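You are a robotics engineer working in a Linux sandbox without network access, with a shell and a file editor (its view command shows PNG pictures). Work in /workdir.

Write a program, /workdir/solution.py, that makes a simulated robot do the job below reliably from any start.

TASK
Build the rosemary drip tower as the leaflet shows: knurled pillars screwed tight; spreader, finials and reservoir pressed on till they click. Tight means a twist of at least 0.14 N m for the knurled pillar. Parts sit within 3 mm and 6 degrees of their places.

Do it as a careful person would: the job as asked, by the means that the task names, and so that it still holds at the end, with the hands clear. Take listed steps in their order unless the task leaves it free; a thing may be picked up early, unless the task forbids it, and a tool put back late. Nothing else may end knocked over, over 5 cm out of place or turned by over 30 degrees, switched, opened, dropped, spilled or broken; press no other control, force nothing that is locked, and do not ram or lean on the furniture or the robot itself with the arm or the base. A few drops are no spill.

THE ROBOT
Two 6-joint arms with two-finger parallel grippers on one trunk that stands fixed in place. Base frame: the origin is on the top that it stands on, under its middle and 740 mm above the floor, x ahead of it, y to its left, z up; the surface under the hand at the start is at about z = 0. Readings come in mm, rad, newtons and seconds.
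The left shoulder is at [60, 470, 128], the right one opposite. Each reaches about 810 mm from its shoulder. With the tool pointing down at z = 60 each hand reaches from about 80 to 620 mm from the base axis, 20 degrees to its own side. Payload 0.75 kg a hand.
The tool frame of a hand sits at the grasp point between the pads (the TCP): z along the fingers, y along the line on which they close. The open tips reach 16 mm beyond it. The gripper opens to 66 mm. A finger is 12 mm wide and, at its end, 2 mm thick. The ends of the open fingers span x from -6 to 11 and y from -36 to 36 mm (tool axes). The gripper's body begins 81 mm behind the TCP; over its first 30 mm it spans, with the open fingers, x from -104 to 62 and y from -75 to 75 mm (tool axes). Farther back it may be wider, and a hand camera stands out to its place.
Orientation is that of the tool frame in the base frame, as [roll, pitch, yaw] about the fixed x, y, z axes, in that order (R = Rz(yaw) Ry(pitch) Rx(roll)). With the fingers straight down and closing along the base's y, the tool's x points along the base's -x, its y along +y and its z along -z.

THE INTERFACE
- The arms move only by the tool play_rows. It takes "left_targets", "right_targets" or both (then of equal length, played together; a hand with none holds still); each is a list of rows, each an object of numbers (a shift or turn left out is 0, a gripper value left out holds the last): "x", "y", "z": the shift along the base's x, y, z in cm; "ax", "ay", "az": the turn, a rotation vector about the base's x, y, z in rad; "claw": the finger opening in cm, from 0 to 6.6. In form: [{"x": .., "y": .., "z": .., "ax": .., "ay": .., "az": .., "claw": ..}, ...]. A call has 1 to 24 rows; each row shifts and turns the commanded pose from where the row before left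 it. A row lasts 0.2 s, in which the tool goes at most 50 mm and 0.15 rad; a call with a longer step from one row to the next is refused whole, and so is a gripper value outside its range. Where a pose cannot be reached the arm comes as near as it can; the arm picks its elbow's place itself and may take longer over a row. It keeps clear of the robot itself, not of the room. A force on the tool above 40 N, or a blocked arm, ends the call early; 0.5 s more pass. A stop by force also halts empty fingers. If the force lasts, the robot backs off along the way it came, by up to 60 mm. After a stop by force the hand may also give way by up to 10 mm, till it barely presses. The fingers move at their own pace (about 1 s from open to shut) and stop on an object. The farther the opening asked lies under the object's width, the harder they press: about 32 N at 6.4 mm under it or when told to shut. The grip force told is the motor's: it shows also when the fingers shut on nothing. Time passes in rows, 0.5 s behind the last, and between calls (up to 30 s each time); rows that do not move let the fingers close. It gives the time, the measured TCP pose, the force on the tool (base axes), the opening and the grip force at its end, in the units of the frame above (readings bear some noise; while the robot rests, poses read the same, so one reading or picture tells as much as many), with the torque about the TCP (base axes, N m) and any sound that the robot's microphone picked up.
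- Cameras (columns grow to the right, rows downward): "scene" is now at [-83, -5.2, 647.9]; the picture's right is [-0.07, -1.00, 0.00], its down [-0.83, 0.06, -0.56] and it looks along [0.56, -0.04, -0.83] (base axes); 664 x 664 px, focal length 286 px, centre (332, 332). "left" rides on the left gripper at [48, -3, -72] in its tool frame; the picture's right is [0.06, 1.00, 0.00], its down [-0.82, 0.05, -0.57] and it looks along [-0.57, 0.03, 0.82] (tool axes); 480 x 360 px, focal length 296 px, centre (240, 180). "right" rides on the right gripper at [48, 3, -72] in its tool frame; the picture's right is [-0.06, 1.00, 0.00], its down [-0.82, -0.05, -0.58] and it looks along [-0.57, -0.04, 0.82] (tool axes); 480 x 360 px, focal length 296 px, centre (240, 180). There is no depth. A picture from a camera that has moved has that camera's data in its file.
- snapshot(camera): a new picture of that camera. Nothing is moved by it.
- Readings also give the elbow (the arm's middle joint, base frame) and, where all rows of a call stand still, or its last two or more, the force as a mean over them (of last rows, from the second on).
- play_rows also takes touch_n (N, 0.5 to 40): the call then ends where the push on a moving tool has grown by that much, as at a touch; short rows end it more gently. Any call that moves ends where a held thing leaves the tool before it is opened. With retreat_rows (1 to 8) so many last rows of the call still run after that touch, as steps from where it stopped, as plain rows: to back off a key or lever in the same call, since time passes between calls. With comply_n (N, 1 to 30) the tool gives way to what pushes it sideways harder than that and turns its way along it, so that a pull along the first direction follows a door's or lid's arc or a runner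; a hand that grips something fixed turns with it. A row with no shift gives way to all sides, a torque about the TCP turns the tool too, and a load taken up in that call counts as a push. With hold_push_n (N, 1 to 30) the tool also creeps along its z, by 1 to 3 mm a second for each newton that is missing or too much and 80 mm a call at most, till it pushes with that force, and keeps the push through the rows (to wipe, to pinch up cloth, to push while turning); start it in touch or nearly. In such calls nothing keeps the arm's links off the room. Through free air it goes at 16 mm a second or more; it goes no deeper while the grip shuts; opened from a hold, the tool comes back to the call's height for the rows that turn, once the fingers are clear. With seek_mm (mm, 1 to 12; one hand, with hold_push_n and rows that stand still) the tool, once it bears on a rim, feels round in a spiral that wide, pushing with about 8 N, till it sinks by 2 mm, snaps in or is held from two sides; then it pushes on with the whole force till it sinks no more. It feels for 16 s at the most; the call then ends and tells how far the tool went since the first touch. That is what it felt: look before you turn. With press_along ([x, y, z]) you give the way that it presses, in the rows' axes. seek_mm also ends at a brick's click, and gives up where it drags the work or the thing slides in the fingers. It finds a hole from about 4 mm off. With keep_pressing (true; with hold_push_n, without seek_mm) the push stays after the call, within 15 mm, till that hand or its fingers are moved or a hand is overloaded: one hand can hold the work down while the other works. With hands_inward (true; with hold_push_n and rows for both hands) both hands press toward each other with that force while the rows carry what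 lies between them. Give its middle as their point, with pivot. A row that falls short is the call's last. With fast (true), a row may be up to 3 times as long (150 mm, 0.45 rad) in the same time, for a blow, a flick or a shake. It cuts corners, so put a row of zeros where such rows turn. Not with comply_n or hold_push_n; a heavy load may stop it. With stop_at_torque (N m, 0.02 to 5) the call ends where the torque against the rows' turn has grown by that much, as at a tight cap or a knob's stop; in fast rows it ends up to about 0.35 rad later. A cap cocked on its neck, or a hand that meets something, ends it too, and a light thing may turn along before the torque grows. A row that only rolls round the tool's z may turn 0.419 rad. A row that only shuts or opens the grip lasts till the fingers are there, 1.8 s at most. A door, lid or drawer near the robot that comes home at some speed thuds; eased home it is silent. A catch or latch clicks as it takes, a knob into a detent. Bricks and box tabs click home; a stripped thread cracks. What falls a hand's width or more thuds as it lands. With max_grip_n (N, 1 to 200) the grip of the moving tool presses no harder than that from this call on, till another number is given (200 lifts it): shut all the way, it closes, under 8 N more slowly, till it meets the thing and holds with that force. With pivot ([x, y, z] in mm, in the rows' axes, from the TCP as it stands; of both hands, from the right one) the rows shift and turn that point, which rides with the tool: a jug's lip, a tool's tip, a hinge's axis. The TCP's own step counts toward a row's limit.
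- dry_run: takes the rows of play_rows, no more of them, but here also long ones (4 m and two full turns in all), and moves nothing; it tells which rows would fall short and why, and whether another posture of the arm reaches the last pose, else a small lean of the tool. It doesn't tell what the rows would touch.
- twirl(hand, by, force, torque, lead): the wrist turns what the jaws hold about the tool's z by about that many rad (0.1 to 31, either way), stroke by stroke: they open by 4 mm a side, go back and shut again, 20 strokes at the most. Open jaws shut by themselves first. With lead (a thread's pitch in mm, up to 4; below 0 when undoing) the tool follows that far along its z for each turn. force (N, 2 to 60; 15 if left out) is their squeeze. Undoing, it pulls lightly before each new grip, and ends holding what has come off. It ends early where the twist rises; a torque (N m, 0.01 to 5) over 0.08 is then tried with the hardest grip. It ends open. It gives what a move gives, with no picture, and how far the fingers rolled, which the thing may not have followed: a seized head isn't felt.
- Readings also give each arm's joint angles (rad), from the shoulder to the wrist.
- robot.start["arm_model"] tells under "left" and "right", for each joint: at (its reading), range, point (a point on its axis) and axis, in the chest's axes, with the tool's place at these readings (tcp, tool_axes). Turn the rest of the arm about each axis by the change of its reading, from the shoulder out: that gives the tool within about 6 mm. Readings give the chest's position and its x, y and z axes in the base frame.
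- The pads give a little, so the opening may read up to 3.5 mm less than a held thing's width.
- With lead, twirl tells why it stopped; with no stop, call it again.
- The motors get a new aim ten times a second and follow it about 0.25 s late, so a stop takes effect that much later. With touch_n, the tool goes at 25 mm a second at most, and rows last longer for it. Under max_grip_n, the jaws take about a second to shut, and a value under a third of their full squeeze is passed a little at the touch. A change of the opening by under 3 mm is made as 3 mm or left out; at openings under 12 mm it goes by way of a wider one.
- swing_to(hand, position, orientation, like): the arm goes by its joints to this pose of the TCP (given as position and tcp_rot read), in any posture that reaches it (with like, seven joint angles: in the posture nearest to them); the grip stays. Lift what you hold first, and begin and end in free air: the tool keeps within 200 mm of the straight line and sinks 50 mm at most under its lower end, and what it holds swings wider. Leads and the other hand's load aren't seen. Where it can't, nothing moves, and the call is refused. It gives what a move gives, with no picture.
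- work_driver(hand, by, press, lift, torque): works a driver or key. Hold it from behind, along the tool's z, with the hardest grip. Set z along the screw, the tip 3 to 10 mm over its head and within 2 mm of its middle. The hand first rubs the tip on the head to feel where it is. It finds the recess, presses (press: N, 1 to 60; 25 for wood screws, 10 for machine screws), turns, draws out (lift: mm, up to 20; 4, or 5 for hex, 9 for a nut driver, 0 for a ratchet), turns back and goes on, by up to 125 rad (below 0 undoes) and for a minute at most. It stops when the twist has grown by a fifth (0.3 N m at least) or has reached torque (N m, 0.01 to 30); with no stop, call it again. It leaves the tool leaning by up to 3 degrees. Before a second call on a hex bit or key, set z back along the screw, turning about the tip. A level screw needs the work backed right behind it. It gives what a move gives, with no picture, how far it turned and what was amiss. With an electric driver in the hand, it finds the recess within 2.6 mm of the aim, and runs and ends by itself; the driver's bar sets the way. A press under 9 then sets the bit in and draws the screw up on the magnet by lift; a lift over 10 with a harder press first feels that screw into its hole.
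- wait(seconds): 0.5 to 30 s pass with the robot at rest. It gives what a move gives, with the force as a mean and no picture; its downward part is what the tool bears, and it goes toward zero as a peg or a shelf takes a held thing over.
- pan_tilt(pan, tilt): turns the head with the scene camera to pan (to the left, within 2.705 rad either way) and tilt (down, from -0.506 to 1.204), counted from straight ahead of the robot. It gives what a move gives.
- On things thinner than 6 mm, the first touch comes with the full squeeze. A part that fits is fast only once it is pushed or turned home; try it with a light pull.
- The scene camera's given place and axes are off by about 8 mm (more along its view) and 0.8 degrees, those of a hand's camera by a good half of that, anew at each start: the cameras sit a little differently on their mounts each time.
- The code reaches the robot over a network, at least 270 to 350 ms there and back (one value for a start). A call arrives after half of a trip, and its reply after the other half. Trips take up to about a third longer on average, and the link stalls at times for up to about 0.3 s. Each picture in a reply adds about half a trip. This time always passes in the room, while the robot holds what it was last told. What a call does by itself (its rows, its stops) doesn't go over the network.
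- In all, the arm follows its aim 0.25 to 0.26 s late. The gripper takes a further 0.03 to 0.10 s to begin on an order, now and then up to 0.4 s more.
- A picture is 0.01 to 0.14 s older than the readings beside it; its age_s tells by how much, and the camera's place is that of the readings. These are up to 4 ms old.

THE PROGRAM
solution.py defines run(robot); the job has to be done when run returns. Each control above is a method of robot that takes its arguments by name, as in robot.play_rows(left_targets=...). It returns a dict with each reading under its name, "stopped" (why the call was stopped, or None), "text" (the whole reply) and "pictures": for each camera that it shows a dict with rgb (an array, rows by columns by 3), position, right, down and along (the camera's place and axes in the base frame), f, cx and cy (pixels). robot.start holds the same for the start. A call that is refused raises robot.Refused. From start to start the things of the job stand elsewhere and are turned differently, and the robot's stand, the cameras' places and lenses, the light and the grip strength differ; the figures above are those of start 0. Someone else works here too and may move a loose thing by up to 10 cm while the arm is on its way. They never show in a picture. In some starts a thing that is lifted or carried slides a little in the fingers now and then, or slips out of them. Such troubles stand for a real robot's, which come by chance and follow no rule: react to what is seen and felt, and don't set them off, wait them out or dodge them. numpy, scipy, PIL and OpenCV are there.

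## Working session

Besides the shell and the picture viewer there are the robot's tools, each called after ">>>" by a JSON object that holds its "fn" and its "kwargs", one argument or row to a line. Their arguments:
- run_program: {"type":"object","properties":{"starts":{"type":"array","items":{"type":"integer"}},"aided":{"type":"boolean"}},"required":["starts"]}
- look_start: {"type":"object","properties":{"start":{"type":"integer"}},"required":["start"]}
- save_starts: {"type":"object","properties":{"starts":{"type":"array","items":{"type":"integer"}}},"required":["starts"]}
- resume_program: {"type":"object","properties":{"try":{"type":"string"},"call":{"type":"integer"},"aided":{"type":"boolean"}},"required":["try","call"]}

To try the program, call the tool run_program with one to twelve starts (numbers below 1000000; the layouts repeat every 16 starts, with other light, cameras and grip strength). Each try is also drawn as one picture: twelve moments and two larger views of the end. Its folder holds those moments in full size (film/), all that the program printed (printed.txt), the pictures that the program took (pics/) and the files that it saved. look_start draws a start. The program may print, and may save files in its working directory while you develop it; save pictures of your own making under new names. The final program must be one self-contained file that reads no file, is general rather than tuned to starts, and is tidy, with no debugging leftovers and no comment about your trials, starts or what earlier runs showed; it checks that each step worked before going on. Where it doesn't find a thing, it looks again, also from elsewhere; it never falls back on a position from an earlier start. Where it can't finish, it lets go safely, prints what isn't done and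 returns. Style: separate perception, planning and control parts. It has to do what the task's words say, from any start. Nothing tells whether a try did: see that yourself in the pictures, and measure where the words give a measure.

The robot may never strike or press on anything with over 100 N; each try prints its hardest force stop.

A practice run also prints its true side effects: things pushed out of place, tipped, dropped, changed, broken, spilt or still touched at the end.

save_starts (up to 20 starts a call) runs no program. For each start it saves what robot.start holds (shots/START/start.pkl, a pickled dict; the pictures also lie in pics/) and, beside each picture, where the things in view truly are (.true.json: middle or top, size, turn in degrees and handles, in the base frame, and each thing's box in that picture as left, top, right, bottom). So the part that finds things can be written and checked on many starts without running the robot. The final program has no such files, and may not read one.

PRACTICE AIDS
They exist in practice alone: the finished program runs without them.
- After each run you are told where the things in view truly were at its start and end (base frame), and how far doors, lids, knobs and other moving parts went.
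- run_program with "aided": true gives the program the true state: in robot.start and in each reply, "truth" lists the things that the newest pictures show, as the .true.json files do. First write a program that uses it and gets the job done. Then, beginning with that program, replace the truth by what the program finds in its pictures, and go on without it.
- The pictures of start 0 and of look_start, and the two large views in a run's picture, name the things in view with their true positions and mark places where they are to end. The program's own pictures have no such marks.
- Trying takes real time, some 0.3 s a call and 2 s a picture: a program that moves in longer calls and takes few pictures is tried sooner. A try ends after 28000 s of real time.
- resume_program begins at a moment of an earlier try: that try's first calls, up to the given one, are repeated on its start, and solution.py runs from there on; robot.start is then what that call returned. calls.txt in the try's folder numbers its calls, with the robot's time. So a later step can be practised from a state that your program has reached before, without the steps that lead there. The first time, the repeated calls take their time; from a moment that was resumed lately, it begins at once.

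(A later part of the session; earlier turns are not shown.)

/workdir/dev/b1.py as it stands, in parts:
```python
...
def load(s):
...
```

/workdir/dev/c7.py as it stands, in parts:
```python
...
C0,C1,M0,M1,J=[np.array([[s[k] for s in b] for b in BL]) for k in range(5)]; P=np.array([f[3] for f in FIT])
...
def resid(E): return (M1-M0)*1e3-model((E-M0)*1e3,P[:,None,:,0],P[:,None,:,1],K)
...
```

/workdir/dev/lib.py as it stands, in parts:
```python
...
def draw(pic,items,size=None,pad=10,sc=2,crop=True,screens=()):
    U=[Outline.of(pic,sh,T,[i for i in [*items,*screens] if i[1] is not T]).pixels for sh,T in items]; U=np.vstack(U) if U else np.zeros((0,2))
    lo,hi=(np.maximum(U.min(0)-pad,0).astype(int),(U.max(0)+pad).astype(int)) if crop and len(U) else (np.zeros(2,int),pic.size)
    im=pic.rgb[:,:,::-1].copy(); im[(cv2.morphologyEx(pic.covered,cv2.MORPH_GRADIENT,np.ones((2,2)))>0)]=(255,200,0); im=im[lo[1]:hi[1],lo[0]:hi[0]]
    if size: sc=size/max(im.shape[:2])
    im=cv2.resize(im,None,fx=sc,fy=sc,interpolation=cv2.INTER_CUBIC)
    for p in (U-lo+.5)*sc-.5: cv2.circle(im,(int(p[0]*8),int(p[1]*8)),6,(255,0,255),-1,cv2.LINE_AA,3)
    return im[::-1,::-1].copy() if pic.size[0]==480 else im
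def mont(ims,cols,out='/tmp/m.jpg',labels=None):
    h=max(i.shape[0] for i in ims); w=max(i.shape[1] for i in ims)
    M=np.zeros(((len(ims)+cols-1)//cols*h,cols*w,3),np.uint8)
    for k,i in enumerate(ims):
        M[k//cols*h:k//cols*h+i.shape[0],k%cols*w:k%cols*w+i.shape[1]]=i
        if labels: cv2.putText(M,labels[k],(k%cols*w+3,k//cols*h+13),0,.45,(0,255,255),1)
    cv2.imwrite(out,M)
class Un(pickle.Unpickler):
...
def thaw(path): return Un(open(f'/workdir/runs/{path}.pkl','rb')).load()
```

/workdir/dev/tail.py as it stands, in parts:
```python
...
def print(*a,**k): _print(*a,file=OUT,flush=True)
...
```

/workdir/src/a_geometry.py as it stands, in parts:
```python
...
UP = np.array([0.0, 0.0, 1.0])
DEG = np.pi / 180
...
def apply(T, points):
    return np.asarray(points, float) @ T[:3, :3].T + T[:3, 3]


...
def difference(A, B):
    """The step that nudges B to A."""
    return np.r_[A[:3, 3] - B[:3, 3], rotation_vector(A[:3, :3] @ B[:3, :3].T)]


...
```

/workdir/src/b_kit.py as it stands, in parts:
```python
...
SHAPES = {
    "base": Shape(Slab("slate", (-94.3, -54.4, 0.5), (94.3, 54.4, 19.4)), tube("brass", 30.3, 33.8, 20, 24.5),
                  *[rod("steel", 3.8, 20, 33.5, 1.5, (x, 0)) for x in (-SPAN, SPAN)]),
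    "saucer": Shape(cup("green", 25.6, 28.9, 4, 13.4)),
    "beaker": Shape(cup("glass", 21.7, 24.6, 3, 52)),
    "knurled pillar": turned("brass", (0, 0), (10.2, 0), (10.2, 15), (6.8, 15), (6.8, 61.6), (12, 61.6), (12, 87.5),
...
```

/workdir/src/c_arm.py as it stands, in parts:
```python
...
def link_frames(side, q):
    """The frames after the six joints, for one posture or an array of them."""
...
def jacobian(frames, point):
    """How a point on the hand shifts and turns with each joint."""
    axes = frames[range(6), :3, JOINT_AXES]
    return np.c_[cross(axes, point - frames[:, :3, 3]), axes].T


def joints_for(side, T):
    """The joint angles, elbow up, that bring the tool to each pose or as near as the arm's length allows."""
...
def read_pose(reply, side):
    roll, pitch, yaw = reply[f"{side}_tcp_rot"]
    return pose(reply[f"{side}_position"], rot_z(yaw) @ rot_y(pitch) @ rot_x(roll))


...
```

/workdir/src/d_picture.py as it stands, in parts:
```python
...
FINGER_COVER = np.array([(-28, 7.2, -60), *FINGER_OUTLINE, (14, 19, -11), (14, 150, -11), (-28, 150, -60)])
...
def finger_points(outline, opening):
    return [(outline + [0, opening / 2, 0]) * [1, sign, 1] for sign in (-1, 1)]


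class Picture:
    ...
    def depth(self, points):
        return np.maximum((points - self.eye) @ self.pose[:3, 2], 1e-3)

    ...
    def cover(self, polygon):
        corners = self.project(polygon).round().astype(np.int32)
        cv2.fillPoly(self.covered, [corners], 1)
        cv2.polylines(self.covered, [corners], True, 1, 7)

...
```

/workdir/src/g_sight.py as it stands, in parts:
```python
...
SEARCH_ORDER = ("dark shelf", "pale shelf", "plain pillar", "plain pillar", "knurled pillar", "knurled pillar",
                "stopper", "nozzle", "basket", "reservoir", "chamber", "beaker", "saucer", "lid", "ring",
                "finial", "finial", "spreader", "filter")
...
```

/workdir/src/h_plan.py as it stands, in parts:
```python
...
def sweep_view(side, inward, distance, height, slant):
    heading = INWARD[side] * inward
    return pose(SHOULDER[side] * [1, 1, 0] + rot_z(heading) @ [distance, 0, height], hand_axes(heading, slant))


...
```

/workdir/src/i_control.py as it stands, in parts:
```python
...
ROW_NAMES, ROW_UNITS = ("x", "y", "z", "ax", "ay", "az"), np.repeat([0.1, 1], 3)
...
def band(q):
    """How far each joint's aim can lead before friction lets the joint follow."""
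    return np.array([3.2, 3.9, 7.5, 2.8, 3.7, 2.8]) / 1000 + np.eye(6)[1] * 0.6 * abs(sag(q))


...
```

```bash
cd /workdir && ls runs | tail -12; cat runs/016_start2/out.txt | cut -c1-330; ls runs/016_start2 runs/016_start2/film; du -sh runs
```

```text
012_start4
012_start5
012_start7
012_start9
013_start0
014_start0
015_start0
015_start1
015_start2
015_start4
016_start0
016_start2
== saucer 0 call 60 cpu 12
saucer right 0 t 84.8
    look 63 0.68/1.00  | base err [-0.4  0.2 -0. ] tilt 0/0 z 0.0 | sauc err [ 0.1  0.6 -0.2] tilt 0/0 z 0.0
    look 65 0.62/1.00  | base err [-0.3  0.1 -0. ] tilt 0/0 z 0.0 | sauc err [ 0.1  0.7 -0.2] tilt 0/0 z 0.0
      settle 2 [ 0.4 -0.7 -0.1] [-4.3  0.   4.1]
  at grip [-0.4  0.7  0.1]
  width 56.6 57.8
    look 71 0.63/0.85  | base err [-0.3  0.1 -0. ] tilt 0/0 z 0.0 | sauc err [-0.1  0.3 -0.6] tilt 0/0 z 34.0
  place cost 6.84786137597011
    look 73 0.58/0.85  | base err [-0.4  0.1 -0. ] tilt 0/0 z 0.0 | sauc err [ 0.3  0.8 -0.8] tilt 1/1 z 53.0
    look 76 0.51/0.85  | base err [-0.4  0.1 -0. ] tilt 0/0 z 0.0 | sauc err [ 0.2  1.1 -0.8] tilt 0/0 z 32.0
      settle 5 [-0.1 -0.1 -0.2] [-1.4  1.6 -6.4]
  at mouth [0.1 0.1 7.2]
      lower [-0.2  0.   1.4] [0.2 0.1 0.9] [0.  0.  1.2] [ 0.1 -0.2  1.9] [ 0.  -0.2  2.8] [-0.1 -0.2  3.9]
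  lowered [-0.1 -0.2  1.5]
    look 89 0.42/0.85  | base err [-0.4  0.1 -0. ] tilt 0/0 z 0.0 | sauc err [ 0.3  0.9 -0.9] tilt 0/3 z 20.0
    look 92 0.65/1.00  | base err [-0.6 -0.1 -0. ] tilt 0/0 z 0.0 | sauc err [-0.1 -0.2 -0.4] tilt 2/0 z 20.0
  seated [ 0.6  1.  -0.1] 1.8
== beaker 0 call 92 cpu 14
beaker right 12 t 133.7
    look 95 0.82/1.00  | base err [-0.6 -0.  -0. ] tilt 0/0 z 0.0 | beak err [ 1.1  0.4 -0.1] tilt 0/0 z 0.0
    look 97 0.80/1.00  | base err [-0.6 -0.  -0. ] tilt 0/0 z 0.0 | beak err [ 1.1  0.3 -0.1] tilt 0/0 z 0.0
      settle 2 [ 1.  -0.1  0.4] [-0.8 -5.2  0.1]
  at grip [-1.   0.1 -0.4]
  width 48.0 49.2
    look 103 0.75/0.77  | base err [-0.6 -0.  -0. ] tilt 0/0 z 0.0 | beak err [ 1.3  0.3 -0.5] tilt 1/0 z 35.0
  place cost 0.003998962474531621
    look 105 0.81/0.77  | base err [-0.6 -0.1 -0. ] tilt 0/0 z 0.0 | beak err [ 0.9  1.  -1. ] tilt 0/0 z 60.0
    look 108 0.82/0.77  | base err [-0.6 -0.2 -0. ] tilt 0/0 z 0.0 | beak err [ 0.7  1.4 -0.8] tilt 0/1 z 39.0
      settle 4 [0.2 0.3 0.9] [ 1.3 -0.7 -2.3]
  at mouth [-0.2 -0.3 10.2]
      lower [-0.1  0.9  0.1] [-0.3  0.2  0.2] [-0.2  0.6  0.1] [-0.2  0.4  1.6] [-0.3 -0.  -0.3]
  lowered [-0.3 -0.  -0.1]
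    look 119 0.77/0.77  | base err [-0.7 -0.3 -0. ] tilt 0/0 z 0.0 | beak err [ 0.3  0.7 -0.5] tilt 0/0 z 25.0
    look 122 0.83/0.97  | base err [-0.4 -0.2 -0. ] tilt 0/0 z 0.0 | beak err [ 0.5  0.6 -0.8] tilt 0/0 z 25.0
  seated [ 0.4  1.7 -0.9] 0.4
== knurled pillar 0 call 122 cpu 15
knurled pillar left 24 t 46.8
    look 126 0.68/0.73  | base err [-0.4 -0.2 -0. ] tilt 0/0 z 0.0 | knur err [0.3 1.7 0. ] tilt 0/0 z 8.0
    look 128 0.64/0.84  | base err [-0.5 -0.2 -0. ] tilt 0/0 z 0.0 | knur err [0.2 1.7 0.1] tilt 0/0 z 8.0
      settle 2 [0.1 0.4 0.1] [ 1.4 -1.9  4.8]
  at grip [-0.1 -0.4 -0.1]
  width 23.7 24
    look 134 0.66/0.79  | base err [-0.5 -0.2 -0. ] tilt 0/0 z 0.0 | knur err [0.5 1.8 0.2] tilt 0/0 z 40.0
  place cost 1.3570381916374747
    look 136 0.66/0.79  | base err [-0.5 -0.2 -0. ] tilt 0/0 z 0.0 | knur err [ 0.4  0.1 -0.1] tilt 0/0 z 60.0
    look 139 0.59/0.79  | base err [-0.4 -0.2 -0. ] tilt 0/0 z 0.0 | knur err [-0.1  0.7  0.2] tilt 0/0 z 39.0
      settle 3 [-0.4 -0.1 -0.3] [0.8 0.5 0.5]
  at mouth [ 0.4  0.1 16.3]
      lower [-0.3  0.1 -0.8] [-0.1 -0.2 -1.1] [-0.2 -0.   0.9] [-0.8  0.3 -5. ] [-1.3  0.6 -2.8] [-0.5 -1.3 -0.8] [-0.2 -1.2  1.2] [-0.5 -0.3  3.4]
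  lowered [-0.5 -0.3  3.7]
    look 152 0.46/0.79  | base err [ 0.5  0.8 -0. ] tilt 0/0 z 0.0 | knur err [0.5 0.1 0. ] tilt 1/1 z 24.0
    look 155 0.51/0.69  | base err [ 0.1  2.5 -0. ] tilt 0/0 z 0.0 | knur err [-0.4  1.3  0.8] tilt 1/0 z 24.0
    look 161 0.43/1.00  | base err [-0.6  0.8 -0. ] tilt 0/0 z 0.0 | knur err [-0.2  0.8  0.2] tilt 0/0 z 24.0
      settle 5 [-0.   0.2 -0.9] [-1.9 -0.1 -2.2]
  stroke 2.793952087014442 [ 216.5 -156.8  105.4] [-0.33, -0.03, 0.07] [4.8, 10.1, 14.2]
    look 175 0.38/1.00  | base err [-0.5  0.5 -0. ] tilt 0/0 z 0.0 | knur err [0.  0.6 1.2] tilt 0/0 z 23.0
      settle 4 [ 0.5  0.5 -0.3] [ 2.8 -2.2  0.9]
  stroke 2.793504966247675 [ 216.6 -156.2  104.5] [-0.14, -0.11, 0.03] [3.8, 6.1, 12.1]
    look 188 0.38/1.00  | base err [-0.6  0.4 -0. ] tilt 0/0 z 0.0 | knur err [1.  0.4 2.2] tilt 0/0 z 22.0
      settle 3 [-0.6  0.3 -0.4] [-2.4  5.3 -0.4]
  stroke 2.802723268215658 [ 216.3 -156.3  104.5] [-0.19, 0.1, 0.08] [3.7, 7.3, 12.2]
    look 200 0.26/1.00  | base err [-0.7  0.2 -0. ] tilt 0/0 z 0.0 | knur err [1.  0.2 3.1] tilt 0/0 z 21.0
      settle 4 [-0.3  0.2 -0.7] [-3.4  3.7  2.5]
   ! 207 [('stopped', 'stopped in row 24 (right hand): the torque grew by the amount asked; the commanded pose is now the measured one')]
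   stopped in row 24 (right hand): the torque grew by the amount asked; the commanded pose is now the measured one
  stroke 0.5434785123495104 [ 211.5 -159.2  104. ] [-0.18, -0.13, -0.18] [-1.7, -0.7, 0.6]
    look 211 0.32/1.00  | base err [-0.2  0.  -0. ] tilt 0/0 z 0.0 | knur err [1.2 0.1 4.1] tilt 0/0 z 20.0
  seated [ 0.6 -0.3  3.9] 0.4
== knurled pillar 1 call 211 cpu 17
knurled pillar left 0 t 222.8
    look 215 0.55/1.00  | base err [-0.2  0.  -0. ] tilt 0/0 z 0.0
    look 217 0.55/1.00  | base err [-0.2  0.  -0. ] tilt 0/0 z 0.0
      settle 1 [ 0.4  0.6 -0.5] [3.8 4.2 3.4]
  at grip [-0.4 -0.6  0.5]
  width 23.7 24
    look 222 0.52/0.86  | base err [-0.2  0.  -0. ] tilt 0/0 z 0.0
  place cost 0.001343922554866908
    look 224 0.40/0.85  | base err [-0.2  0.2 -0. ] tilt 0/0 z 0.0
    look 227 0.39/0.85  | base err [-0.3  0.4 -0. ] tilt 0/0 z 0.0
      settle 1 [ 0.1 -0.3 -0.2] [-0.7  2.8 -2.8]
  at mouth [-0.1  0.3 16.2]
      lower [-0.7  0.3  1.7] [-0.5 -0.1 -0.1] [-0.6  0.4  1.4] [-0.7 -0.2  0.3] [-0.6  0.1  0.1] [-0.6  0.   2. ] [-0.4 -0.7  3.7]
  lowered [-0.4 -0.7  5.9]
    look 237 0.38/0.85  | base err [-0.3  0.5 -0. ] tilt 0/0 z 0.0
    look 240 0.35/1.00  | base err [-0.3  0.3 -0. ] tilt 0/0 z 0.0
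    look 245 0.33/1.00  | base err [-0.2  0.4 -0. ] tilt 0/0 z 0.0
      settle 4 [-0.6 -0.   1. ] [ 3.1 -2.4 -2. ]
  stroke 2.7976159415496924 [216.8 -20.3 103.7] [0.19, -0.07, 0.02] [-0.4, -2.2, 14.9]
    look 258 0.23/1.00  | base err [-0.3  0.4 -0. ] tilt 0/0 z 0.0
      settle 5 [0.1 0.2 1.3] [ 0.8 -0.2  1.6]
  stroke 2.7969104269888705 [217.  -22.6 104.7] [0.36, -0.12, -0.02] [-1.8, -5.0, 14.9]
    look 272 0.21/1.00  | base err [-0.4  1.3 -0. ] tilt 0/0 z 0.0
      settle 4 [-0.   0.6 -0.2] [-1.1  0.   3.4]
  stroke 2.797367966429032 [217.  -20.9 106.3] [-0.24, 0.1, 0.04] [5.5, 15.2, 16.4]
    look 285 0.26/1.00  | base err [-0.5  1.1 -0. ] tilt 0/0 z 0.0
      settle 4 [-0.3 -0.7 -1.6] [-5.  -1.  -1.8]
   ! 292 [('stopped', 'stopped in row 23 (right hand): the torque grew by the amount asked; the commanded pose is now the measured one')]
   stopped in row 23 (right hand): the torque grew by the amount asked; the commanded pose is now the measured one
  stroke 0.38812158959069687 [213.  -23.4 106.5] [-0.43, 0.1, -0.15] [3.6, 9.7, 5.7]
    look 296 0.32/1.00  | base err [-0.5  0.9 -0. ] tilt 0/0 z 0.0
  seated [ 0.3 -0.6  5.9] 0.2
== dark shelf 0 call 296 cpu 19
dark shelf right 0 t 497.1
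    look 299 0.77/0.71  | base err [-0.5  0.9 -0. ] tilt 0/0 z 0.0 | dark err [ 0.3  1.  -0.1] tilt 0/0 z 12.0
    look 301 0.76/0.71  | base err [-0.5  0.9 -0. ] tilt 0/0 z 0.0 | dark err [ 0.3  1.  -0.1] tilt 0/0 z 12.0
      settle 8 [0.2 1.3 0.7] [ 3.7 -0.4 -3. ]
  at grip [-0.4 -0.5 -0.3]
  width 55.0 55.8
    look 314 0.79/0.66  | base err [-0.5  0.9 -0. ] tilt 0/0 z 0.0 | dark err [ 0.4  0.9 -0. ] tilt 1/1 z 44.0
  place cost 0.02069795350758061
    look 316 0.84/0.66  | base err [-0.5  0.9 -0. ] tilt 0/0 z 0.0 | dark err [ 0.  1. -0.] tilt 0/0 z 159.0
    look 319 0.80/0.66  | base err [-0.4  0.8 -0. ] tilt 0/0 z 0.0 | dark err [ 0.2  1.1 -0.6] tilt 0/0 z 136.0
      settle 7 [-0.2 -0.1 -0.2] [-1.9 -0.2 -2.9]
  at mouth [ 0.2  0.1 24.7]
      lower [ 0.9 -1.4 -0.3] [-0.7 -0.8  0.5] [ 0.9 -0.5  2.5] [-1.1  0.1  2.1] [-1.   0.1  4. ]
  lowered [-1.   0.1 18.7]
    look 332 0.83/0.66  | base err [-0.5  0.8 -0. ] tilt 0/0 z 0.0 | dark err [0.1 0.6 0.1] tilt 0/0 z 130.0
Traceback (most recent call last):
  File "solution.py", line 1830, in run
    job.build()
    ~~~~~~~~~^^
  File "solution.py", line 1761, in build
    self.fit(step, number)
    ~~~~~~~~^^^^^^^^^^^^^^
  File "solution.py", line 1821, in fit
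    return _fit(s,step,number)
  File "solution.py", line 1749, in fit
    self.place(arm, body, step, number, carry.grip.opening)
    ~~~~~~~~~~^^^^^^^^^^^^^^^^^^^^^^^^^^^^^^^^^^^^^^^^^^^^^
  File "solution.py", line 1692, in place
    raise Mishap("stuck")
<run_path>.Mishap: stuck

runs/016_start2:
calls.txt
ck122.pkl
ck211.pkl
ck296.pkl
ck60.pkl
ck92.pkl
film
film.png
log.pkl
looks
out.txt
pics
printed.txt
solution.py

runs/016_start2/film:
00_0s.png
01_21s.png
02_47s.png
03_73s.png
04_115s.png
05_147s.png
06_175s.png
07_221s.png
08_280s.png
09_350s.png
10_435s.png
11_539s.png
838M	runs
```

View /workdir/start0/pics/000_scene.png

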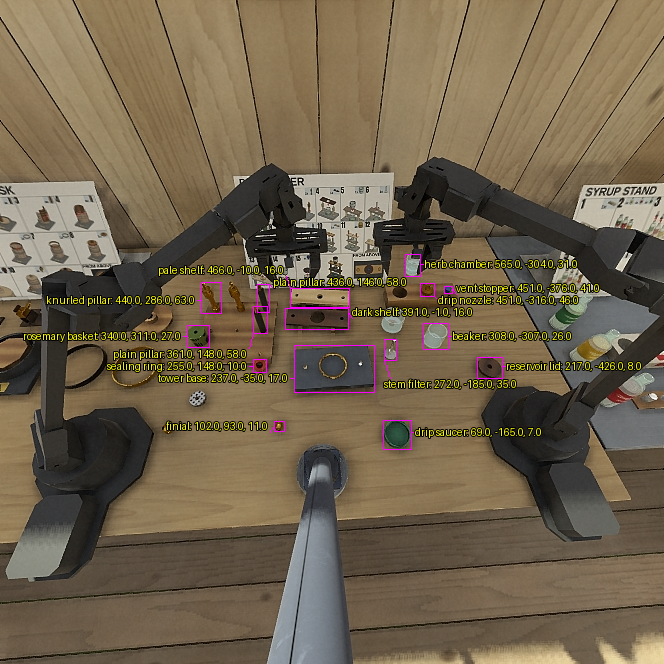

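```bash
cd /workdir && ls runs/016_start2/pics | head -5; ls runs/016_start2/pics | wc -l; head -5 runs/016_start2/calls.txt; sed -n 60,66p runs/016_start2/calls.txt; df -h /workdir | tail -1; du -sh runs/016_start2/*
```

```text
000_left.json
000_left.png
000_right.json
000_right.png
000_scene.json
152
1 1.5 s play_rows
2 2.7 s play_rows
3 3.0 s snapshot
4 5.5 s play_rows
5 5.8 s snapshot
60 85.1 s snapshot
61 101.3 s play_rows
62 102.3 s play_rows
63 102.6 s snapshot
64 104.1 s play_rows
65 104.4 s snapshot
66 106.2 s play_rows
/dev/vda        252G  2.6G   79G   4% /
8.0K	runs/016_start2/calls.txt
388K	runs/016_start2/ck122.pkl
388K	runs/016_start2/ck211.pkl
388K	runs/016_start2/ck296.pkl
392K	runs/016_start2/ck60.pkl
388K	runs/016_start2/ck92.pkl
2.7M	runs/016_start2/film
1.3M	runs/016_start2/film.png
812K	runs/016_start2/log.pkl
17M	runs/016_start2/looks
12K	runs/016_start2/out.txt
19M	runs/016_start2/pics
4.0K	runs/016_start2/printed.txt
88K	runs/016_start2/solution.py
```

```bash
cd /workdir && ls runs/016_start2/pics | tail -8; cat runs/016_start2/pics/$(ls runs/016_start2/pics | tail -2 | head -1); grep -c snapshot runs/016_start2/calls.txt
```

```text
355_right.json
355_right.png
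357_right.json
357_right.png
360_right.json
360_right.png
373_right.json
373_right.png
{"position": [206.6, -128.2, 213.9], "right": [-0.9952, 0.0923, 0.0333], "down": [0.0937, 0.7945, 0.6001], "along": [0.0289, 0.6002, -0.7993], "f": 296.3, "cx": 240.0, "cy": 180.0, "age_s": 0.042}73
```

```bash
cd /workdir && cat >> dev/lib.py <<'EOF'
import json
@functools.cache
def runlog(run): return pickle.load(open(f'/workdir/runs/{run}/log.pkl','rb'))
def shot_of(run,n):
    LOG,_=runlog(run); snaps=[l[0] for l in LOG if l[1]=='snapshot']
    files=sorted(glob.glob(f'/workdir/runs/{run}/pics/*.png'),key=lambda f:int(os.path.basename(f).split('_')[0]))
    f=files[len(files)-len(snaps)+snaps.index(n)]; s=json.load(open(f[:-3]+'json')); s['rgb']=cv2.imread(f)[:,:,::-1]; return s
def look_of(run,n):
    L=[l for l in runlog(run)[1] if l['n']==n][0]; p=Picture(shot_of(run,n),L['wood']); p.pose=L['mount']
    for f in finger_points(FINGER_COVER,L['opening']): p.cover(f)
    p.pose=L['cam']; return L,p
class Replay:
    def __init__(s,run,n): s.run,s.n=run,n
    def snapshot(s,camera): return {'pictures':{camera:shot_of(s.run,s.n)}}
def sight_at(run,n):
    Un.robot=Replay(run,n); return thaw(f'{run}/looks/{n}')
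EOF
cat > dev/v.py <<'EOF'
# v.py run [-f full picture] [-r raw too] n n n : look pictures with believed outlines -> /tmp/m.jpg
exec(open('/workdir/dev/lib.py').read())
a=sys.argv[1:]; full='-f' in a; raw='-r' in a; a=[x for x in a if x[0]!='-']; ims=[]; labels=[]; run=None
for x in a:
    if '_' in x: run=x; continue
    L,p=look_of(run,int(x)); B=[(SHAPES[k],T) for k,T,lost in L['bodies']]; kinds=[k for k,T,lost in L['bodies']]
    near=[b for b,k in zip(B,L['bodies']) if k[0] in (*SEARCH_ORDER,'base') and not k[2] and 20<p.depth(apply(b[1],b[0].middle))<400]
    if full: ims.append(draw(p,near,crop=False,sc=1.3))
    else:
        ims.append(draw(p,[B[L['focus']]],size=400,pad=25,screens=near))
    labels.append(f'{x} {kinds[L["focus"]]}')
    if raw: ims.append(cv2.resize(p.rgb[::-1,::-1,::-1],None,fx=1.3,fy=1.3) if full else cv2.resize(p.rgb[::-1,::-1,::-1],(400,300))); labels.append('')
mont(ims,min(len(ims),2 if full else 4),labels=labels)
EOF
python3 dev/v.py 016_start2 128 139 152 161 217 227 245 296
```

```text
(no output)
```

View /tmp/m.jpg

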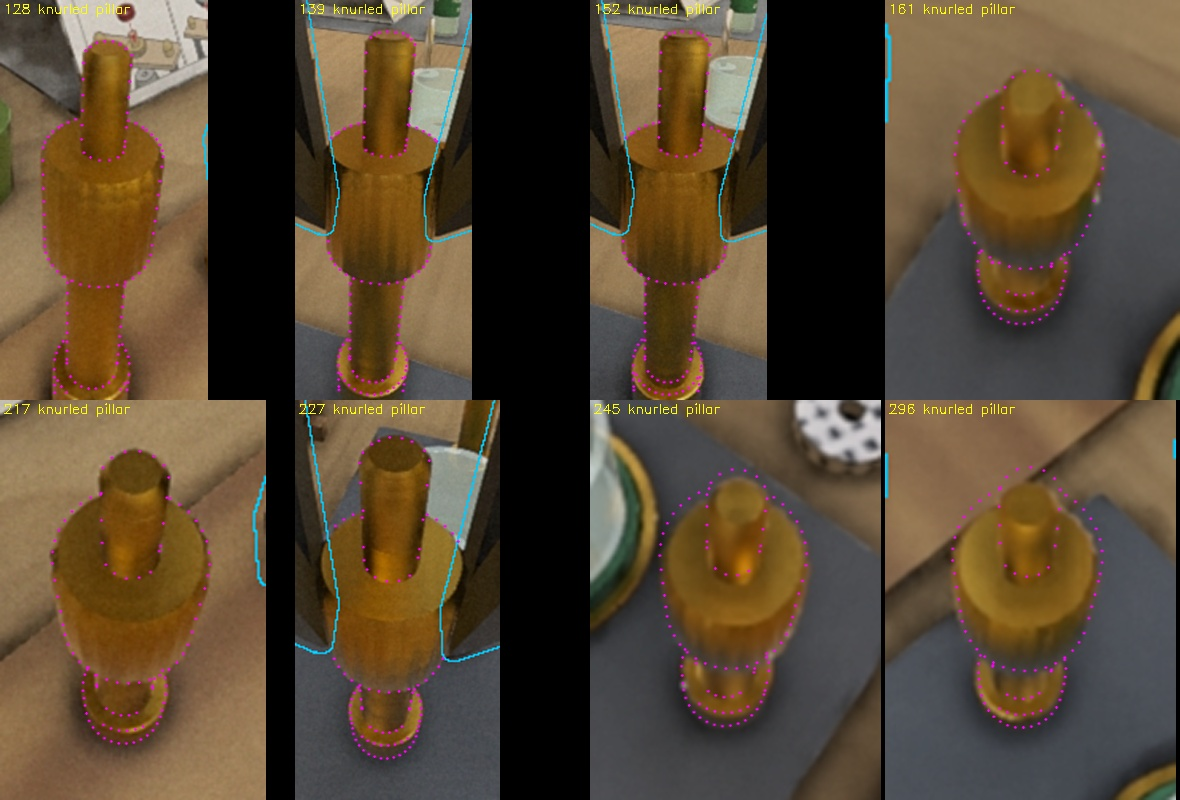

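```bash
cd /workdir && cat dev/c1.py; python3 - <<'EOF'
exec(open('/workdir/dev/lib.py').read())
np.set_printoptions(precision=1)
for run,lo,hi in (('016_start2',140,152),('016_start2',324,332)):
  LOG,_=runlog(run); last=None
  for n,name,kw,o in LOG:
    if lo<=n<=hi and name=='play_rows':
        side='left' if 'left_targets' in kw else 'right'; rows=kw[side+'_targets']
        s=np.array([[r.get(k,0) for k in ROW_NAMES] for r in rows]).sum(0)/ROW_UNITS; T=read_pose(o,side); q=joints_for(side,T)
        J=jacobian(link_frames(side,q),T[:3,3])
        if last is not None: print(n,'cmd',s[:3],'dq',np.linalg.solve(J,s)*1000,'got',(q-last[1])*1000,difference(T,last[0])[:3],o[side+'_wrist_force'])
        last=T,q
EOF
```

```text
from lib import *
def series(runs,side):
    LOG=[]
    for r in runs: L=pickle.load(open(f'/workdir/runs/{r}/log.pkl','rb'))[0]; LOG+=L if not LOG else L[1:]
    C=readpose(LOG[0][3],side); C=pose(C[:3,3]+[0,0,9],FINGERS_DOWN); out=[]
    for n,name,kw,o in LOG[1:]:
        rows=kw.get(side+'_targets')
        if not rows: continue
        for r in rows: C=nudged(C,np.array([r.get(k,0) for k in ROW_NAMES])/ROW_UNITS)
        M=readpose(o,side)
        if o['stopped']: C=M
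        out.append((n,joints_for(side,C),joints_for(side,M),len(rows),o['stopped'],np.array(o[side+'_wrist_force']),'claw' in rows[0],C,M,np.array(o[side+'_torque'])))
    return out
if __name__=='__main__':
    np.set_printoptions(precision=1,formatter={'float':lambda x:'%6.1f'%x})
    S=series(sys.argv[4:],sys.argv[1])
    for a,b in zip(S,S[1:]):
        if int(sys.argv[2])<=b[0]<=int(sys.argv[3]): print(b[0],'%2d'%b[3],'dc',np.clip((b[1]-a[1])*1e3,-99,99)[:5],'dm',np.clip((b[2]-a[2])*1e3,-99,99)[:5],'c-m',(b[1]-b[2])[:5]*1e3,'Fz %.0f'%b[5][2],'STOP' if b[4] else '')
141 cmd [ 0.7 -1.3 -9.7] dq [  1.1  23.4 -15.1  -1.8   4.2  -0.4] got [ 1.2  1.4 11.1 -1.9 -8.8 -4.3] [ 0.4  0.3 -4.4] [-1.0, 3.7, -5.3]
142 cmd [-0.5 -0.3  6.7] dq [-1.6 -5.6 -9.8  2.7  7.6  6.2] got [  1.1  -0.9 -11.4   1.8   7.6   4.7] [ 1.1 -0.2  4.3] [-1.0, 6.1, -7.6]
143 cmd [-2.5  0.1 -6.3] dq [ -3.1   1.2  17.   -2.2 -11.1  -5.4] got [-0.9  0.1  8.6 -0.7 -6.7  1.5] [-0.7  0.  -2.8] [6.2, -21.6, 1.6]
144 cmd [ 2.1  0.5 -0.1] dq [ 2.7 -3.6  8.   2.  -7.3 -0.1] got [  0.   -2.9  14.    0.9 -14.4  -6.1] [ 0.3 -0.3 -2.3] [8.0, -28.6, 3.9]
145 cmd [-0.4 -0.1 -4.3] dq [-0.   6.4  0.6 -2.5 -1.1  4.9] got [-0.4 -2.9  5.7  1.3 -3.8 -0.7] [-0.1  0.2  0. ] [4.4, -17.8, 0.9]
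146 cmd [ 0.5 -0.  -8.1] dq [  1.4   8.1   9.9  -2.5 -10.9  -0. ] got [ -1.    1.2  22.6   1.1 -18.8  -0.8] [-0.5  0.3 -7.9] [3.6, -14.2, 0.6]
147 cmd [ 0.7 -0.9  6.1] dq [ 0.7 -7.2 -3.5  0.  -1.5 -0. ] got [ 0.9 -0.  -1.1 -5.3  3.4  8.2] [-0.5  0.3  0.2] [0.8, -1.7, -4.6]
148 cmd [ 1.2 -1.  -0.6] dq [ -0.1  -1.3   6.7   5.  -13.3  -5.2] got [  0.4  -1.3   5.8   0.5 -16.8  -4.5] [ 0.9 -1.9  0. ] [-0.3, -0.4, -6.4]
149 cmd [-1.   0.9 -4.4] dq [-1.2  3.5  5.5  0.2  0.6  4.8] got [-0.5 -0.2  0.3  3.3 -0.2 -3.6] [0.3 0.1 0. ] [7.1, -25.0, 3.6]
150 cmd [-0.5  2.1 -7.2] dq [ 1.4  1.  18.4 -5.  -5.9  0.1] got [ 0.2 -5.   8.5 -1.1 -2.4  2.5] [-0.3  0.9  0.2] [3.3, -12.9, 1.3]
151 cmd [-1.5 -2.2 10.4] dq [ -3.7 -14.9  -0.1   2.1  -8.7  -4.4] got [-0.2 -0.4  1.3  0.2 -3.9 -0.1] [ 0.  -0.5  0.1] [5.8, -24.5, 1.2]
325 cmd [-0.4  1.4  3.2] dq [  1.4  -0.3 -10.5   1.4   7.9   6.2] got [ 0.2 -0.1  1.1  8.3 -0.   0.3] [-1.7  0.4 -0.2] [-1.1, -0.2, -4.6]
326 cmd [ 1.8 -0.1  0.7] dq [-0.7  0.3 -3.2 -7.2  1.4  1.4] got [-0.4  0.5 -1.8 -4.5  1.9 -1.3] [ 1.  -0.3  0.3] [0.2, -1.6, -4.2]
327 cmd [-1.2 -1.8 -6.9] dq [  1.2   4.2  17.4  -0.5 -11.8   1.9] got [ 0.3 -0.4  8.6 -6.7 -5.6 11.6] [ 0.7 -1.5 -2.4] [-0.5, -2.4, -0.7]
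328 cmd [ 0.   1.9 -2.3] dq [-0.7  6.9 -1.6  5.  -6.1 -5.1] got [ 0.1  3.1 -0.4  8.7  0.7 -5.9] [-1.6  0.7 -1.1] [-2.8, -7.7, -0.2]
329 cmd [ 0.4 -2.  -1.9] dq [-0.3 -3.3 11.  -5.  -6.3  0. ] got [-0.5  0.1 -0.3 -5.9 -4.1 -2.2] [1.6 0.3 0. ] [0.8, 3.2, 4.4]
330 cmd [-1.4  0.7 -3.7] dq [ 1.3  5.6  4.7  5.1 -6.2  3.8] got [ 2.3  0.3  7.9  5.9 -9.5  4.5] [-2.   0.6 -2.4] [-0.7, -0.5, 3.8]
331 cmd [ 3.2 -1.2 -2.4] dq [-5.7  2.3  4.7 -5.1 -6.2 -3.9] got [-0.2  0.2  0.1  0.  -0.3 -0.2] [ 0.1  0.  -0.1] [1.6, 8.0, 14.6]
```

```bash
cd /workdir/dev && python3 c1.py right 300 332 016_start2; cat c7.py; cat e8.py
```

```text
300  2 dc [   5.1   36.8   48.9   -9.5  -86.3] dm [   3.1   29.4   54.5   -5.8  -90.1] c-m [  11.7    9.0   14.7  -24.1  -21.9] Fz 4 
302  5 dc [  -1.2   41.4   29.2   -4.6  -64.9] dm [   0.9   38.0   36.7   -6.0  -73.9] c-m [   9.6   12.4    7.2  -22.8  -12.9] Fz 6 
303  1 dc [   1.7   22.3  -19.1    7.2    2.8] dm [   1.9   18.4   -2.4    0.4   -2.6] c-m [   9.3   16.3   -9.5  -16.0   -7.6] Fz 2 
304  1 dc [  -3.3   -4.7   -7.5    2.0    2.7] dm [  -0.2    6.0  -17.8    5.8   15.0] c-m [   6.2    5.6    0.8  -19.8  -19.8] Fz -1 
305  1 dc [   0.6  -21.7   11.2   -6.0  -10.5] dm [   0.0   -1.8    2.2   -2.2  -10.0] c-m [   6.8  -14.3    9.7  -23.6  -20.3] Fz -2 
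306  1 dc [  -0.2    5.3   -6.9    5.4    7.4] dm [   0.4    0.3    0.3   -2.0   -3.5] c-m [   6.2   -9.3    2.4  -16.2   -9.3] Fz -3 
307  1 dc [  -1.1   -0.9   -0.9    1.3    4.4] dm [   0.0   -0.6    0.6   -0.0    0.0] c-m [   5.1   -9.6    1.0  -14.9   -4.9] Fz -5 
308  1 dc [  -0.1    1.7   -1.7    1.3    2.2] dm [   0.6   -0.6   -0.8    7.8    4.7] c-m [   4.4   -7.3    0.1  -21.4   -7.4] Fz -4 
309  1 dc [  -1.7    2.1    2.1   -7.0   -2.8] dm [  -2.3   -0.6    2.0   -6.6    0.2] c-m [   5.0   -4.6    0.3  -21.8  -10.4] Fz -3 
310  1 dc [   5.8    1.6   -3.0    5.6   -0.8] dm [   0.8   -0.3   -0.2   -0.8    0.1] c-m [  10.1   -2.7   -2.5  -15.4  -11.3] Fz -3 
311  1 dc [  -1.2    1.0   -1.2    1.2   -0.2] dm [   1.5    0.7   -2.7   -0.1    2.0] c-m [   7.3   -2.3   -1.0  -14.1  -13.4] Fz -3 
312  1 dc [   0.0    0.0    0.0    0.0    0.0] dm [  -0.3    0.2   -1.4    6.7    3.5] c-m [   7.7   -2.6    0.5  -20.8  -16.9] Fz -1 
313  6 dc [  -1.5  -69.0  -40.3    2.9   99.0] dm [   0.0  -51.5  -33.7    1.8   93.5] c-m [   6.1  -20.0   -6.2  -19.7   -4.5] Fz -9 
315 10 dc [  99.0  -99.0  -99.0    0.3   99.0] dm [  99.0  -99.0  -99.0   -6.0   99.0] c-m [  12.2  -20.3   13.4  -13.3   -6.3] Fz 2 
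317  1 dc [   1.9   27.8   31.6   -2.3  -36.9] dm [   0.5    2.1   29.5    0.3  -33.0] c-m [  13.6    5.5   15.5  -15.9  -10.3] Fz 4 
318  2 dc [   0.9   20.4   12.9    3.2  -23.6] dm [   5.8   18.2   18.9   -0.7  -28.9] c-m [   8.7    7.7    9.5  -12.0   -4.9] Fz 5 
320  1 dc [  -5.9  -29.2   16.8   -7.6  -14.5] dm [  -0.3   -0.3   14.6   -4.7  -12.6] c-m [   3.1  -21.3   11.8  -14.9   -6.8] Fz 1 
321  1 dc [  -1.5   22.8  -20.5    7.3    9.1] dm [  -0.8   -2.6    1.1    3.4   -1.5] c-m [   2.4    4.2   -9.8  -10.9    3.9] Fz -5 
322  1 dc [  -0.9    3.0   -8.6    1.0    3.5] dm [  -2.1    4.9  -19.0    4.4   13.6] c-m [   3.7    2.3    0.6  -14.3   -6.2] Fz -5 
323  1 dc [   3.1   -7.9    9.8   -6.3   -9.2] dm [  -0.2   -0.0   -1.4   -5.7   -0.7] c-m [   6.9   -5.5   11.8  -14.9  -14.7] Fz 1 
324  1 dc [   0.6    0.2    4.0    6.2   -2.5] dm [  -0.5    0.0    3.5    0.1   -8.6] c-m [   8.0   -5.3   12.4   -8.7   -8.6] Fz 2 
325  1 dc [   1.4   -0.2  -10.6    1.4    8.0] dm [   0.2   -0.1    1.1    8.3   -0.0] c-m [   9.1   -5.4    0.7  -15.7   -0.6] Fz -5 
326  1 dc [  -0.7    0.4   -3.1   -7.2    1.4] dm [  -0.4    0.5   -1.8   -4.5    1.9] c-m [   8.8   -5.5   -0.7  -18.4   -1.0] Fz -4 
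327  1 dc [   1.2    4.1   17.4   -0.4  -11.7] dm [   0.3   -0.4    8.6   -6.7   -5.6] c-m [   9.7   -0.9    8.2  -12.1   -7.1] Fz -1 
328  1 dc [  -0.7    6.8   -1.6    5.0   -6.2] dm [   0.1    3.1   -0.4    8.7    0.7] c-m [   8.9    2.8    7.1  -15.8  -14.0] Fz -0 
329  1 dc [  -0.3   -3.2   10.9   -5.1   -6.2] dm [  -0.5    0.1   -0.3   -5.9   -4.1] c-m [   9.2   -0.4   18.2  -15.0  -16.2] Fz 4 
330  1 dc [   1.3    5.8    4.4    5.1   -6.1] dm [   2.3    0.3    7.9    5.9   -9.5] c-m [   8.2    5.1   14.7  -15.7  -12.8] Fz 4 
331  1 dc [  -5.7    2.4    4.6   -5.1   -6.3] dm [  -0.2    0.2    0.1    0.0   -0.3] c-m [   2.6    7.3   19.2  -20.8  -18.8] Fz 15 
from c1 import *
FIT=pickle.load(open('/tmp/fit.pkl','rb')); K=np.array([.15,.06,.15,.15,.15,.15])
def model(e,c,b,k): u=e-c; return k*np.clip(u,-b,b)+u-np.clip(u,-b,b)
BL=[]
for run in ('015_start0','015_start1','015_start2','015_start4'):
    for side in SIDES:
        S=series([run],side); cur=[]
        for a,b in list(zip(S,S[1:]))+[(None,None)]:
            if a and abs(b[1]-a[1]).max()<.05:
                F=link_frames(side,b[1]); cur.append((a[1],b[1],a[2],b[2],jacobian(F,F[-1][:3,3])))
            elif cur: BL.append(cur); cur=[]
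C0,C1,M0,M1,J=[np.array([[s[k] for s in b] for b in BL]) for k in range(5)]; P=np.array([f[3] for f in FIT])
def eff(tp,tr,n):
    E=np.zeros_like(C1); e=C0[:,0].copy()
    for t in range(C1.shape[1]):
        for k in range(1,n+1):
            c=C0[:,t]+(C1[:,t]-C0[:,t])*k/n; d=np.einsum('bij,bj->bi',J[:,t],c-e)
            go=(np.linalg.norm(d[:,:3],axis=1)>tp)|(np.linalg.norm(d[:,3:],axis=1)>tr); e[go]=c[go]
        E[:,t]=e
    return E
def resid(E): return (M1-M0)*1e3-model((E-M0)*1e3,P[:,None,:,0],P[:,None,:,1],K)
if __name__=='__main__':
  print(resid(C1).std((0,1)))
  R=[(np.abs(resid(eff(tp,tr,n))).mean(),tp,tr,n) for tp in (0,.5,1,1.5,2,3,4,5) for tr in (.002,.005,.0087,.01,.0175,.02,.03) for n in (1,2,3,4,5)]
  for r in sorted(R)[:8]: print(r,resid(eff(*r[1:])).std((0,1)))
  print(R[0])
def build(self):
    rng=np.random.default_rng(1)
    for arm in self.arms.values(): self.park(arm)
    for k,(r,z,sl) in enumerate([(250,170,0),(350,160,12),(480,150,0),(560,160,24),(500,290,24),(620,220,41),(420,240,12),(540,170,12)]):
        arm=self.call_on(SIDES[k//4]); arm.travel(sweep_view(arm.side,60*DEG,r,z,sl*DEG))
        c=arm.hand.q+arm.lead; q0=c.copy(); d=np.ones(6); A=np.array([3,12,10,4,6,3])/1000
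        for i in range(44):
            d=np.where((rng.random(6)<.2)|(d*(c-q0)>3*A),-d,d); c=c+d*A*rng.random(6)*(1+2*(rng.random(6)<.2))
            arm.play([c]*(1 if i<22 else 4))
Job.build=build
```

```bash
cd /workdir/dev && cat c6.py | head -30; cat > c8.py <<'EOF'
from c1 import *
# is the aim noise related to step size / rows / previous residual?  use j3 (index 3) and j0 in 015 data
import c7
from c7 import C0,C1,M0,M1,J,P,K,model
r=c7.resid(C1); dc=(C1-C0)*1e3; dm=(M1-M0)*1e3
print('resid',r.std((0,1)),'1row',r[:,:22].std((0,1)),'4rows',r[:,22:].std((0,1)))
size=np.linalg.norm(np.einsum('btij,btj->bti',J,C1-C0)[...,:3],axis=-1)
for lo,hi in ((0,1),(1,2),(2,4),(4,8),(8,30)): m=(size>lo)&(size<=hi); print(lo,hi,m.sum(),r[m].std(0))
print(np.corrcoef(r.reshape(-1,6).T))
for j in range(6):
    X=np.c_[dc[:,1:].reshape(-1,6),dc[:,:-1].reshape(-1,6),r[:,:-1].reshape(-1,6)]; y=r[:,1:,j].ravel(); w=np.linalg.lstsq(X,y,rcond=None)[0]; print(j,w,y.std(),(y-X@w).std())
EOF
python3 c8.py
```

```text
from c1 import *
from scipy.spatial.transform import Rotation as Ro
FIT=pickle.load(open('/tmp/fit.pkl','rb')); K=np.array([.15,.06,.15,.15,.15,.15])
def model(e,c,b,k): u=e-c; return k*np.clip(u,-b,b)+u-np.clip(u,-b,b)
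BL=[];i=0
for run in ('015_start0','015_start1','015_start2','015_start4'):
    for side in SIDES:
        S=series([run],side); cur=[]
        for a,b in list(zip(S,S[1:]))+[(None,None)]:
            if a and abs(b[1]-a[1]).max()<.05:
                P=FIT[i][3]; res=(b[2]-a[2])*1e3-model((b[1]-a[2])*1e3,P[:,0],P[:,1],K); F=link_frames(side,b[2]); J=jacobian(F,F[-1][:3,3])
                cur.append(np.r_[J@res/1e3,b[7][:3,3],Ro.from_matrix(b[7][:3,:3]).as_euler('xyz'),difference(b[7],a[7]),b[1],res])
            elif cur: BL.append(np.array(cur)); cur=[]; i+=1
pickle.dump(BL,open('/tmp/bl.pkl','wb'))
A=np.vstack(BL); print('cart rms',A[:,:3].std(0),A[:,3:6].std(0)*1e3); print(np.corrcoef(A[:,:6].T))
for name,o,ro in (('abs',6,0),('step',12,0),('joint',18,24)):
  for k in range(6):
    per=np.geomspace(.3,6,600)*(1 if k<3 and name!='joint' else .004); rs=[ro+k] if k not in(3,4) or name!='abs' else [3,4]
    pw=[np.mean([abs((np.exp(2j*np.pi*b[:,o+k]/p)*(b[:,r]-b[:,r].mean())).sum())**2/len(b)/b[:,r].var() for b in ([A] if name=='step' else BL) for r in rs]) for p in per]
    print(name,k,round(per[np.argmax(pw)],4),round(max(pw),1))
resid [1.12 1.83 3.23 2.13 3.29 2.61] 1row [1.14 1.94 3.13 2.16 3.3  2.69] 4rows [1.11 1.71 3.32 2.09 3.28 2.53]
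0 1 28 [0.88 1.4  1.78 1.92 3.4  2.69]
1 2 93 [1.35 1.81 2.12 1.9  3.3  2.19]
2 4 499 [1.2  1.71 2.58 2.07 2.97 2.52]
4 8 460 [0.99 1.77 3.37 2.12 3.47 2.48]
8 30 328 [1.11 2.09 4.12 2.29 3.43 2.99]
[[ 1.    0.02 -0.   -0.47 -0.02  0.44]
 [ 0.02  1.   -0.48 -0.02  0.41  0.06]
 [-0.   -0.48  1.    0.   -0.57 -0.04]
 [-0.47 -0.02  0.    1.    0.03 -0.5 ]
 [-0.02  0.41 -0.57  0.03  1.   -0.03]
 [ 0.44  0.06 -0.04 -0.5  -0.03  1.  ]]
0 [ 0.02 -0.   -0.    0.03 -0.   -0.01  0.05 -0.    0.   -0.01 -0.    0.02  0.02 -0.01  0.    0.02  0.01  0.02] 1.10567681996777 1.087961607739511
1 [ 0.01 -0.02 -0.01  0.02 -0.01 -0.03  0.02  0.02  0.01  0.01 -0.01 -0.    0.01  0.11 -0.01  0.03 -0.05  0.01] 1.814954054720036 1.7749674840434213
2 [-0.02  0.02  0.02 -0.    0.05  0.03 -0.   -0.01  0.01 -0.02  0.02  0.03 -0.14 -0.03  0.14 -0.07  0.04  0.01] 3.223519404791112 3.155256010162038
3 [-0.07 -0.    0.   -0.03  0.02  0.03 -0.01 -0.   -0.    0.04  0.02 -0.    0.05 -0.   -0.04 -0.04 -0.05  0.02] 2.1340993598760907 2.0996896076455007
4 [ 0.07 -0.03 -0.06  0.01 -0.06 -0.05  0.02  0.02  0.02  0.01  0.05 -0.03  0.12 -0.01 -0.    0.02  0.01 -0.03] 3.2756624514731647 3.1719510911807665
5 [ 0.01  0.01  0.01  0.04  0.   -0.03 -0.02 -0.01  0.   -0.   -0.01  0.04  0.09  0.03  0.07  0.08  0.05 -0.01] 2.599864417816608 2.56776243333445
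```

```bash
cd /workdir/dev && cat > c9.py <<'EOF'
from lib import *
rng=np.random.default_rng(0); K=np.array([.15,.06,.15,.15,.15,.15]); N=3000
def sim(T,ctl,dz,steps=8,foot=40):
    q0=joints_for('right',T); F=link_frames('right',q0); J=jacobian(F,T[:3,3]); Ji=np.linalg.inv(J); Jf=jacobian(F,T[:3,3]-UP*foot); b0=band(q0)
    b=b0*np.exp(.2*rng.normal(size=(N,6))); bias=.25*b0*rng.normal(size=(N,6)); q=(rng.normal(size=(N,6))*[1,1,1,.003,.003,.003]*(.4 if dz else 1.5))@Ji.T; tgt=np.zeros(6); E=[]
    mv=Ji@np.r_[0,0,-dz,0,0,0]
    for k in range(steps):
        tgt=tgt+mv; aim=ctl(tgt,q,mv,b0,Jf)+bias+(rng.normal(size=(N,6))*[.55,.55,1,.003,.003,.003])@Ji.T
        u=aim-q; q=q+K*np.clip(u,-b,b)+u-np.clip(u,-b,b); E.append((q-tgt)@Jf.T)
    E=np.array(E); lat=np.hypot(E[...,0],E[...,1])
    return np.sqrt((lat[1:3]**2).mean()),np.sqrt((lat[3:]**2).mean()),E[3:,:,2].mean(),E[3:,:,2].std()
P=[sweep_view('right',1,r,z,s*DEG) for r,z,s in ((420,100,0),(520,230,12),(620,150,30))]
for dz in (0,1,2):
  R=[]
  for g,c,f in itertools.product((0,.5,1,2,3),(.3,.6,.9),(0,.5,.9) if dz else (0,)):
    ctl=lambda t,q,mv,b,Jf: t+np.clip(g*(t-q)+f*np.clip(3*mv,-b,b),-max(c,f)*b,max(c,f)*b)
    R.append((np.mean([sim(T,ctl,dz) for T in P],0),(g,c,f)))
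  R.sort(key=lambda r:r[0][:2].sum()); print('dz',dz); [print(*r) for r in R[:4]+[r for r in R if r[1] in((3,.9,0),(0,.3,0),(1,.9,0))]]
EOF
python3 c9.py
```

```text
dz 0
[ 0.92  0.84 -0.01  1.6 ] (2, 0.6, 0)
[0.93 0.84 0.01 1.58] (3, 0.6, 0)
[ 0.93  0.86 -0.02  1.78] (1, 0.6, 0)
[ 0.92  0.87 -0.01  1.58] (2, 0.9, 0)
[ 0.93  0.88 -0.02  1.77] (1, 0.9, 0)
[0.95 0.89 0.   1.54] (3, 0.9, 0)
[ 1.23  1.09 -0.01  2.61] (0, 0.3, 0)
dz 1
[0.88 0.9  0.3  1.59] (3, 0.6, 0)
[ 0.89  0.9  -0.17  1.64] (1, 0.9, 0.5)
[0.88 0.91 0.2  1.59] (2, 0.6, 0.5)
[0.89 0.91 0.21 1.6 ] (3, 0.6, 0.5)
[ 0.92  0.92 -0.03  1.64] (3, 0.9, 0)
[0.92 0.94 0.25 1.63] (1, 0.9, 0)
[1.04 1.27 1.39 1.81] (0, 0.3, 0)
dz 2
[0.93 0.95 0.1  1.82] (2, 0.9, 0)
[ 0.94  0.95 -0.12  1.87] (1, 0.9, 0.5)
[ 0.94  0.95 -0.05  1.86] (2, 0.9, 0.5)
[0.95 0.96 0.13 1.86] (3, 0.9, 0)
[0.95 0.96 0.13 1.86] (3, 0.9, 0)
[0.95 0.98 0.23 1.85] (1, 0.9, 0)
[1.3  1.55 2.09 2.11] (0, 0.3, 0)
```

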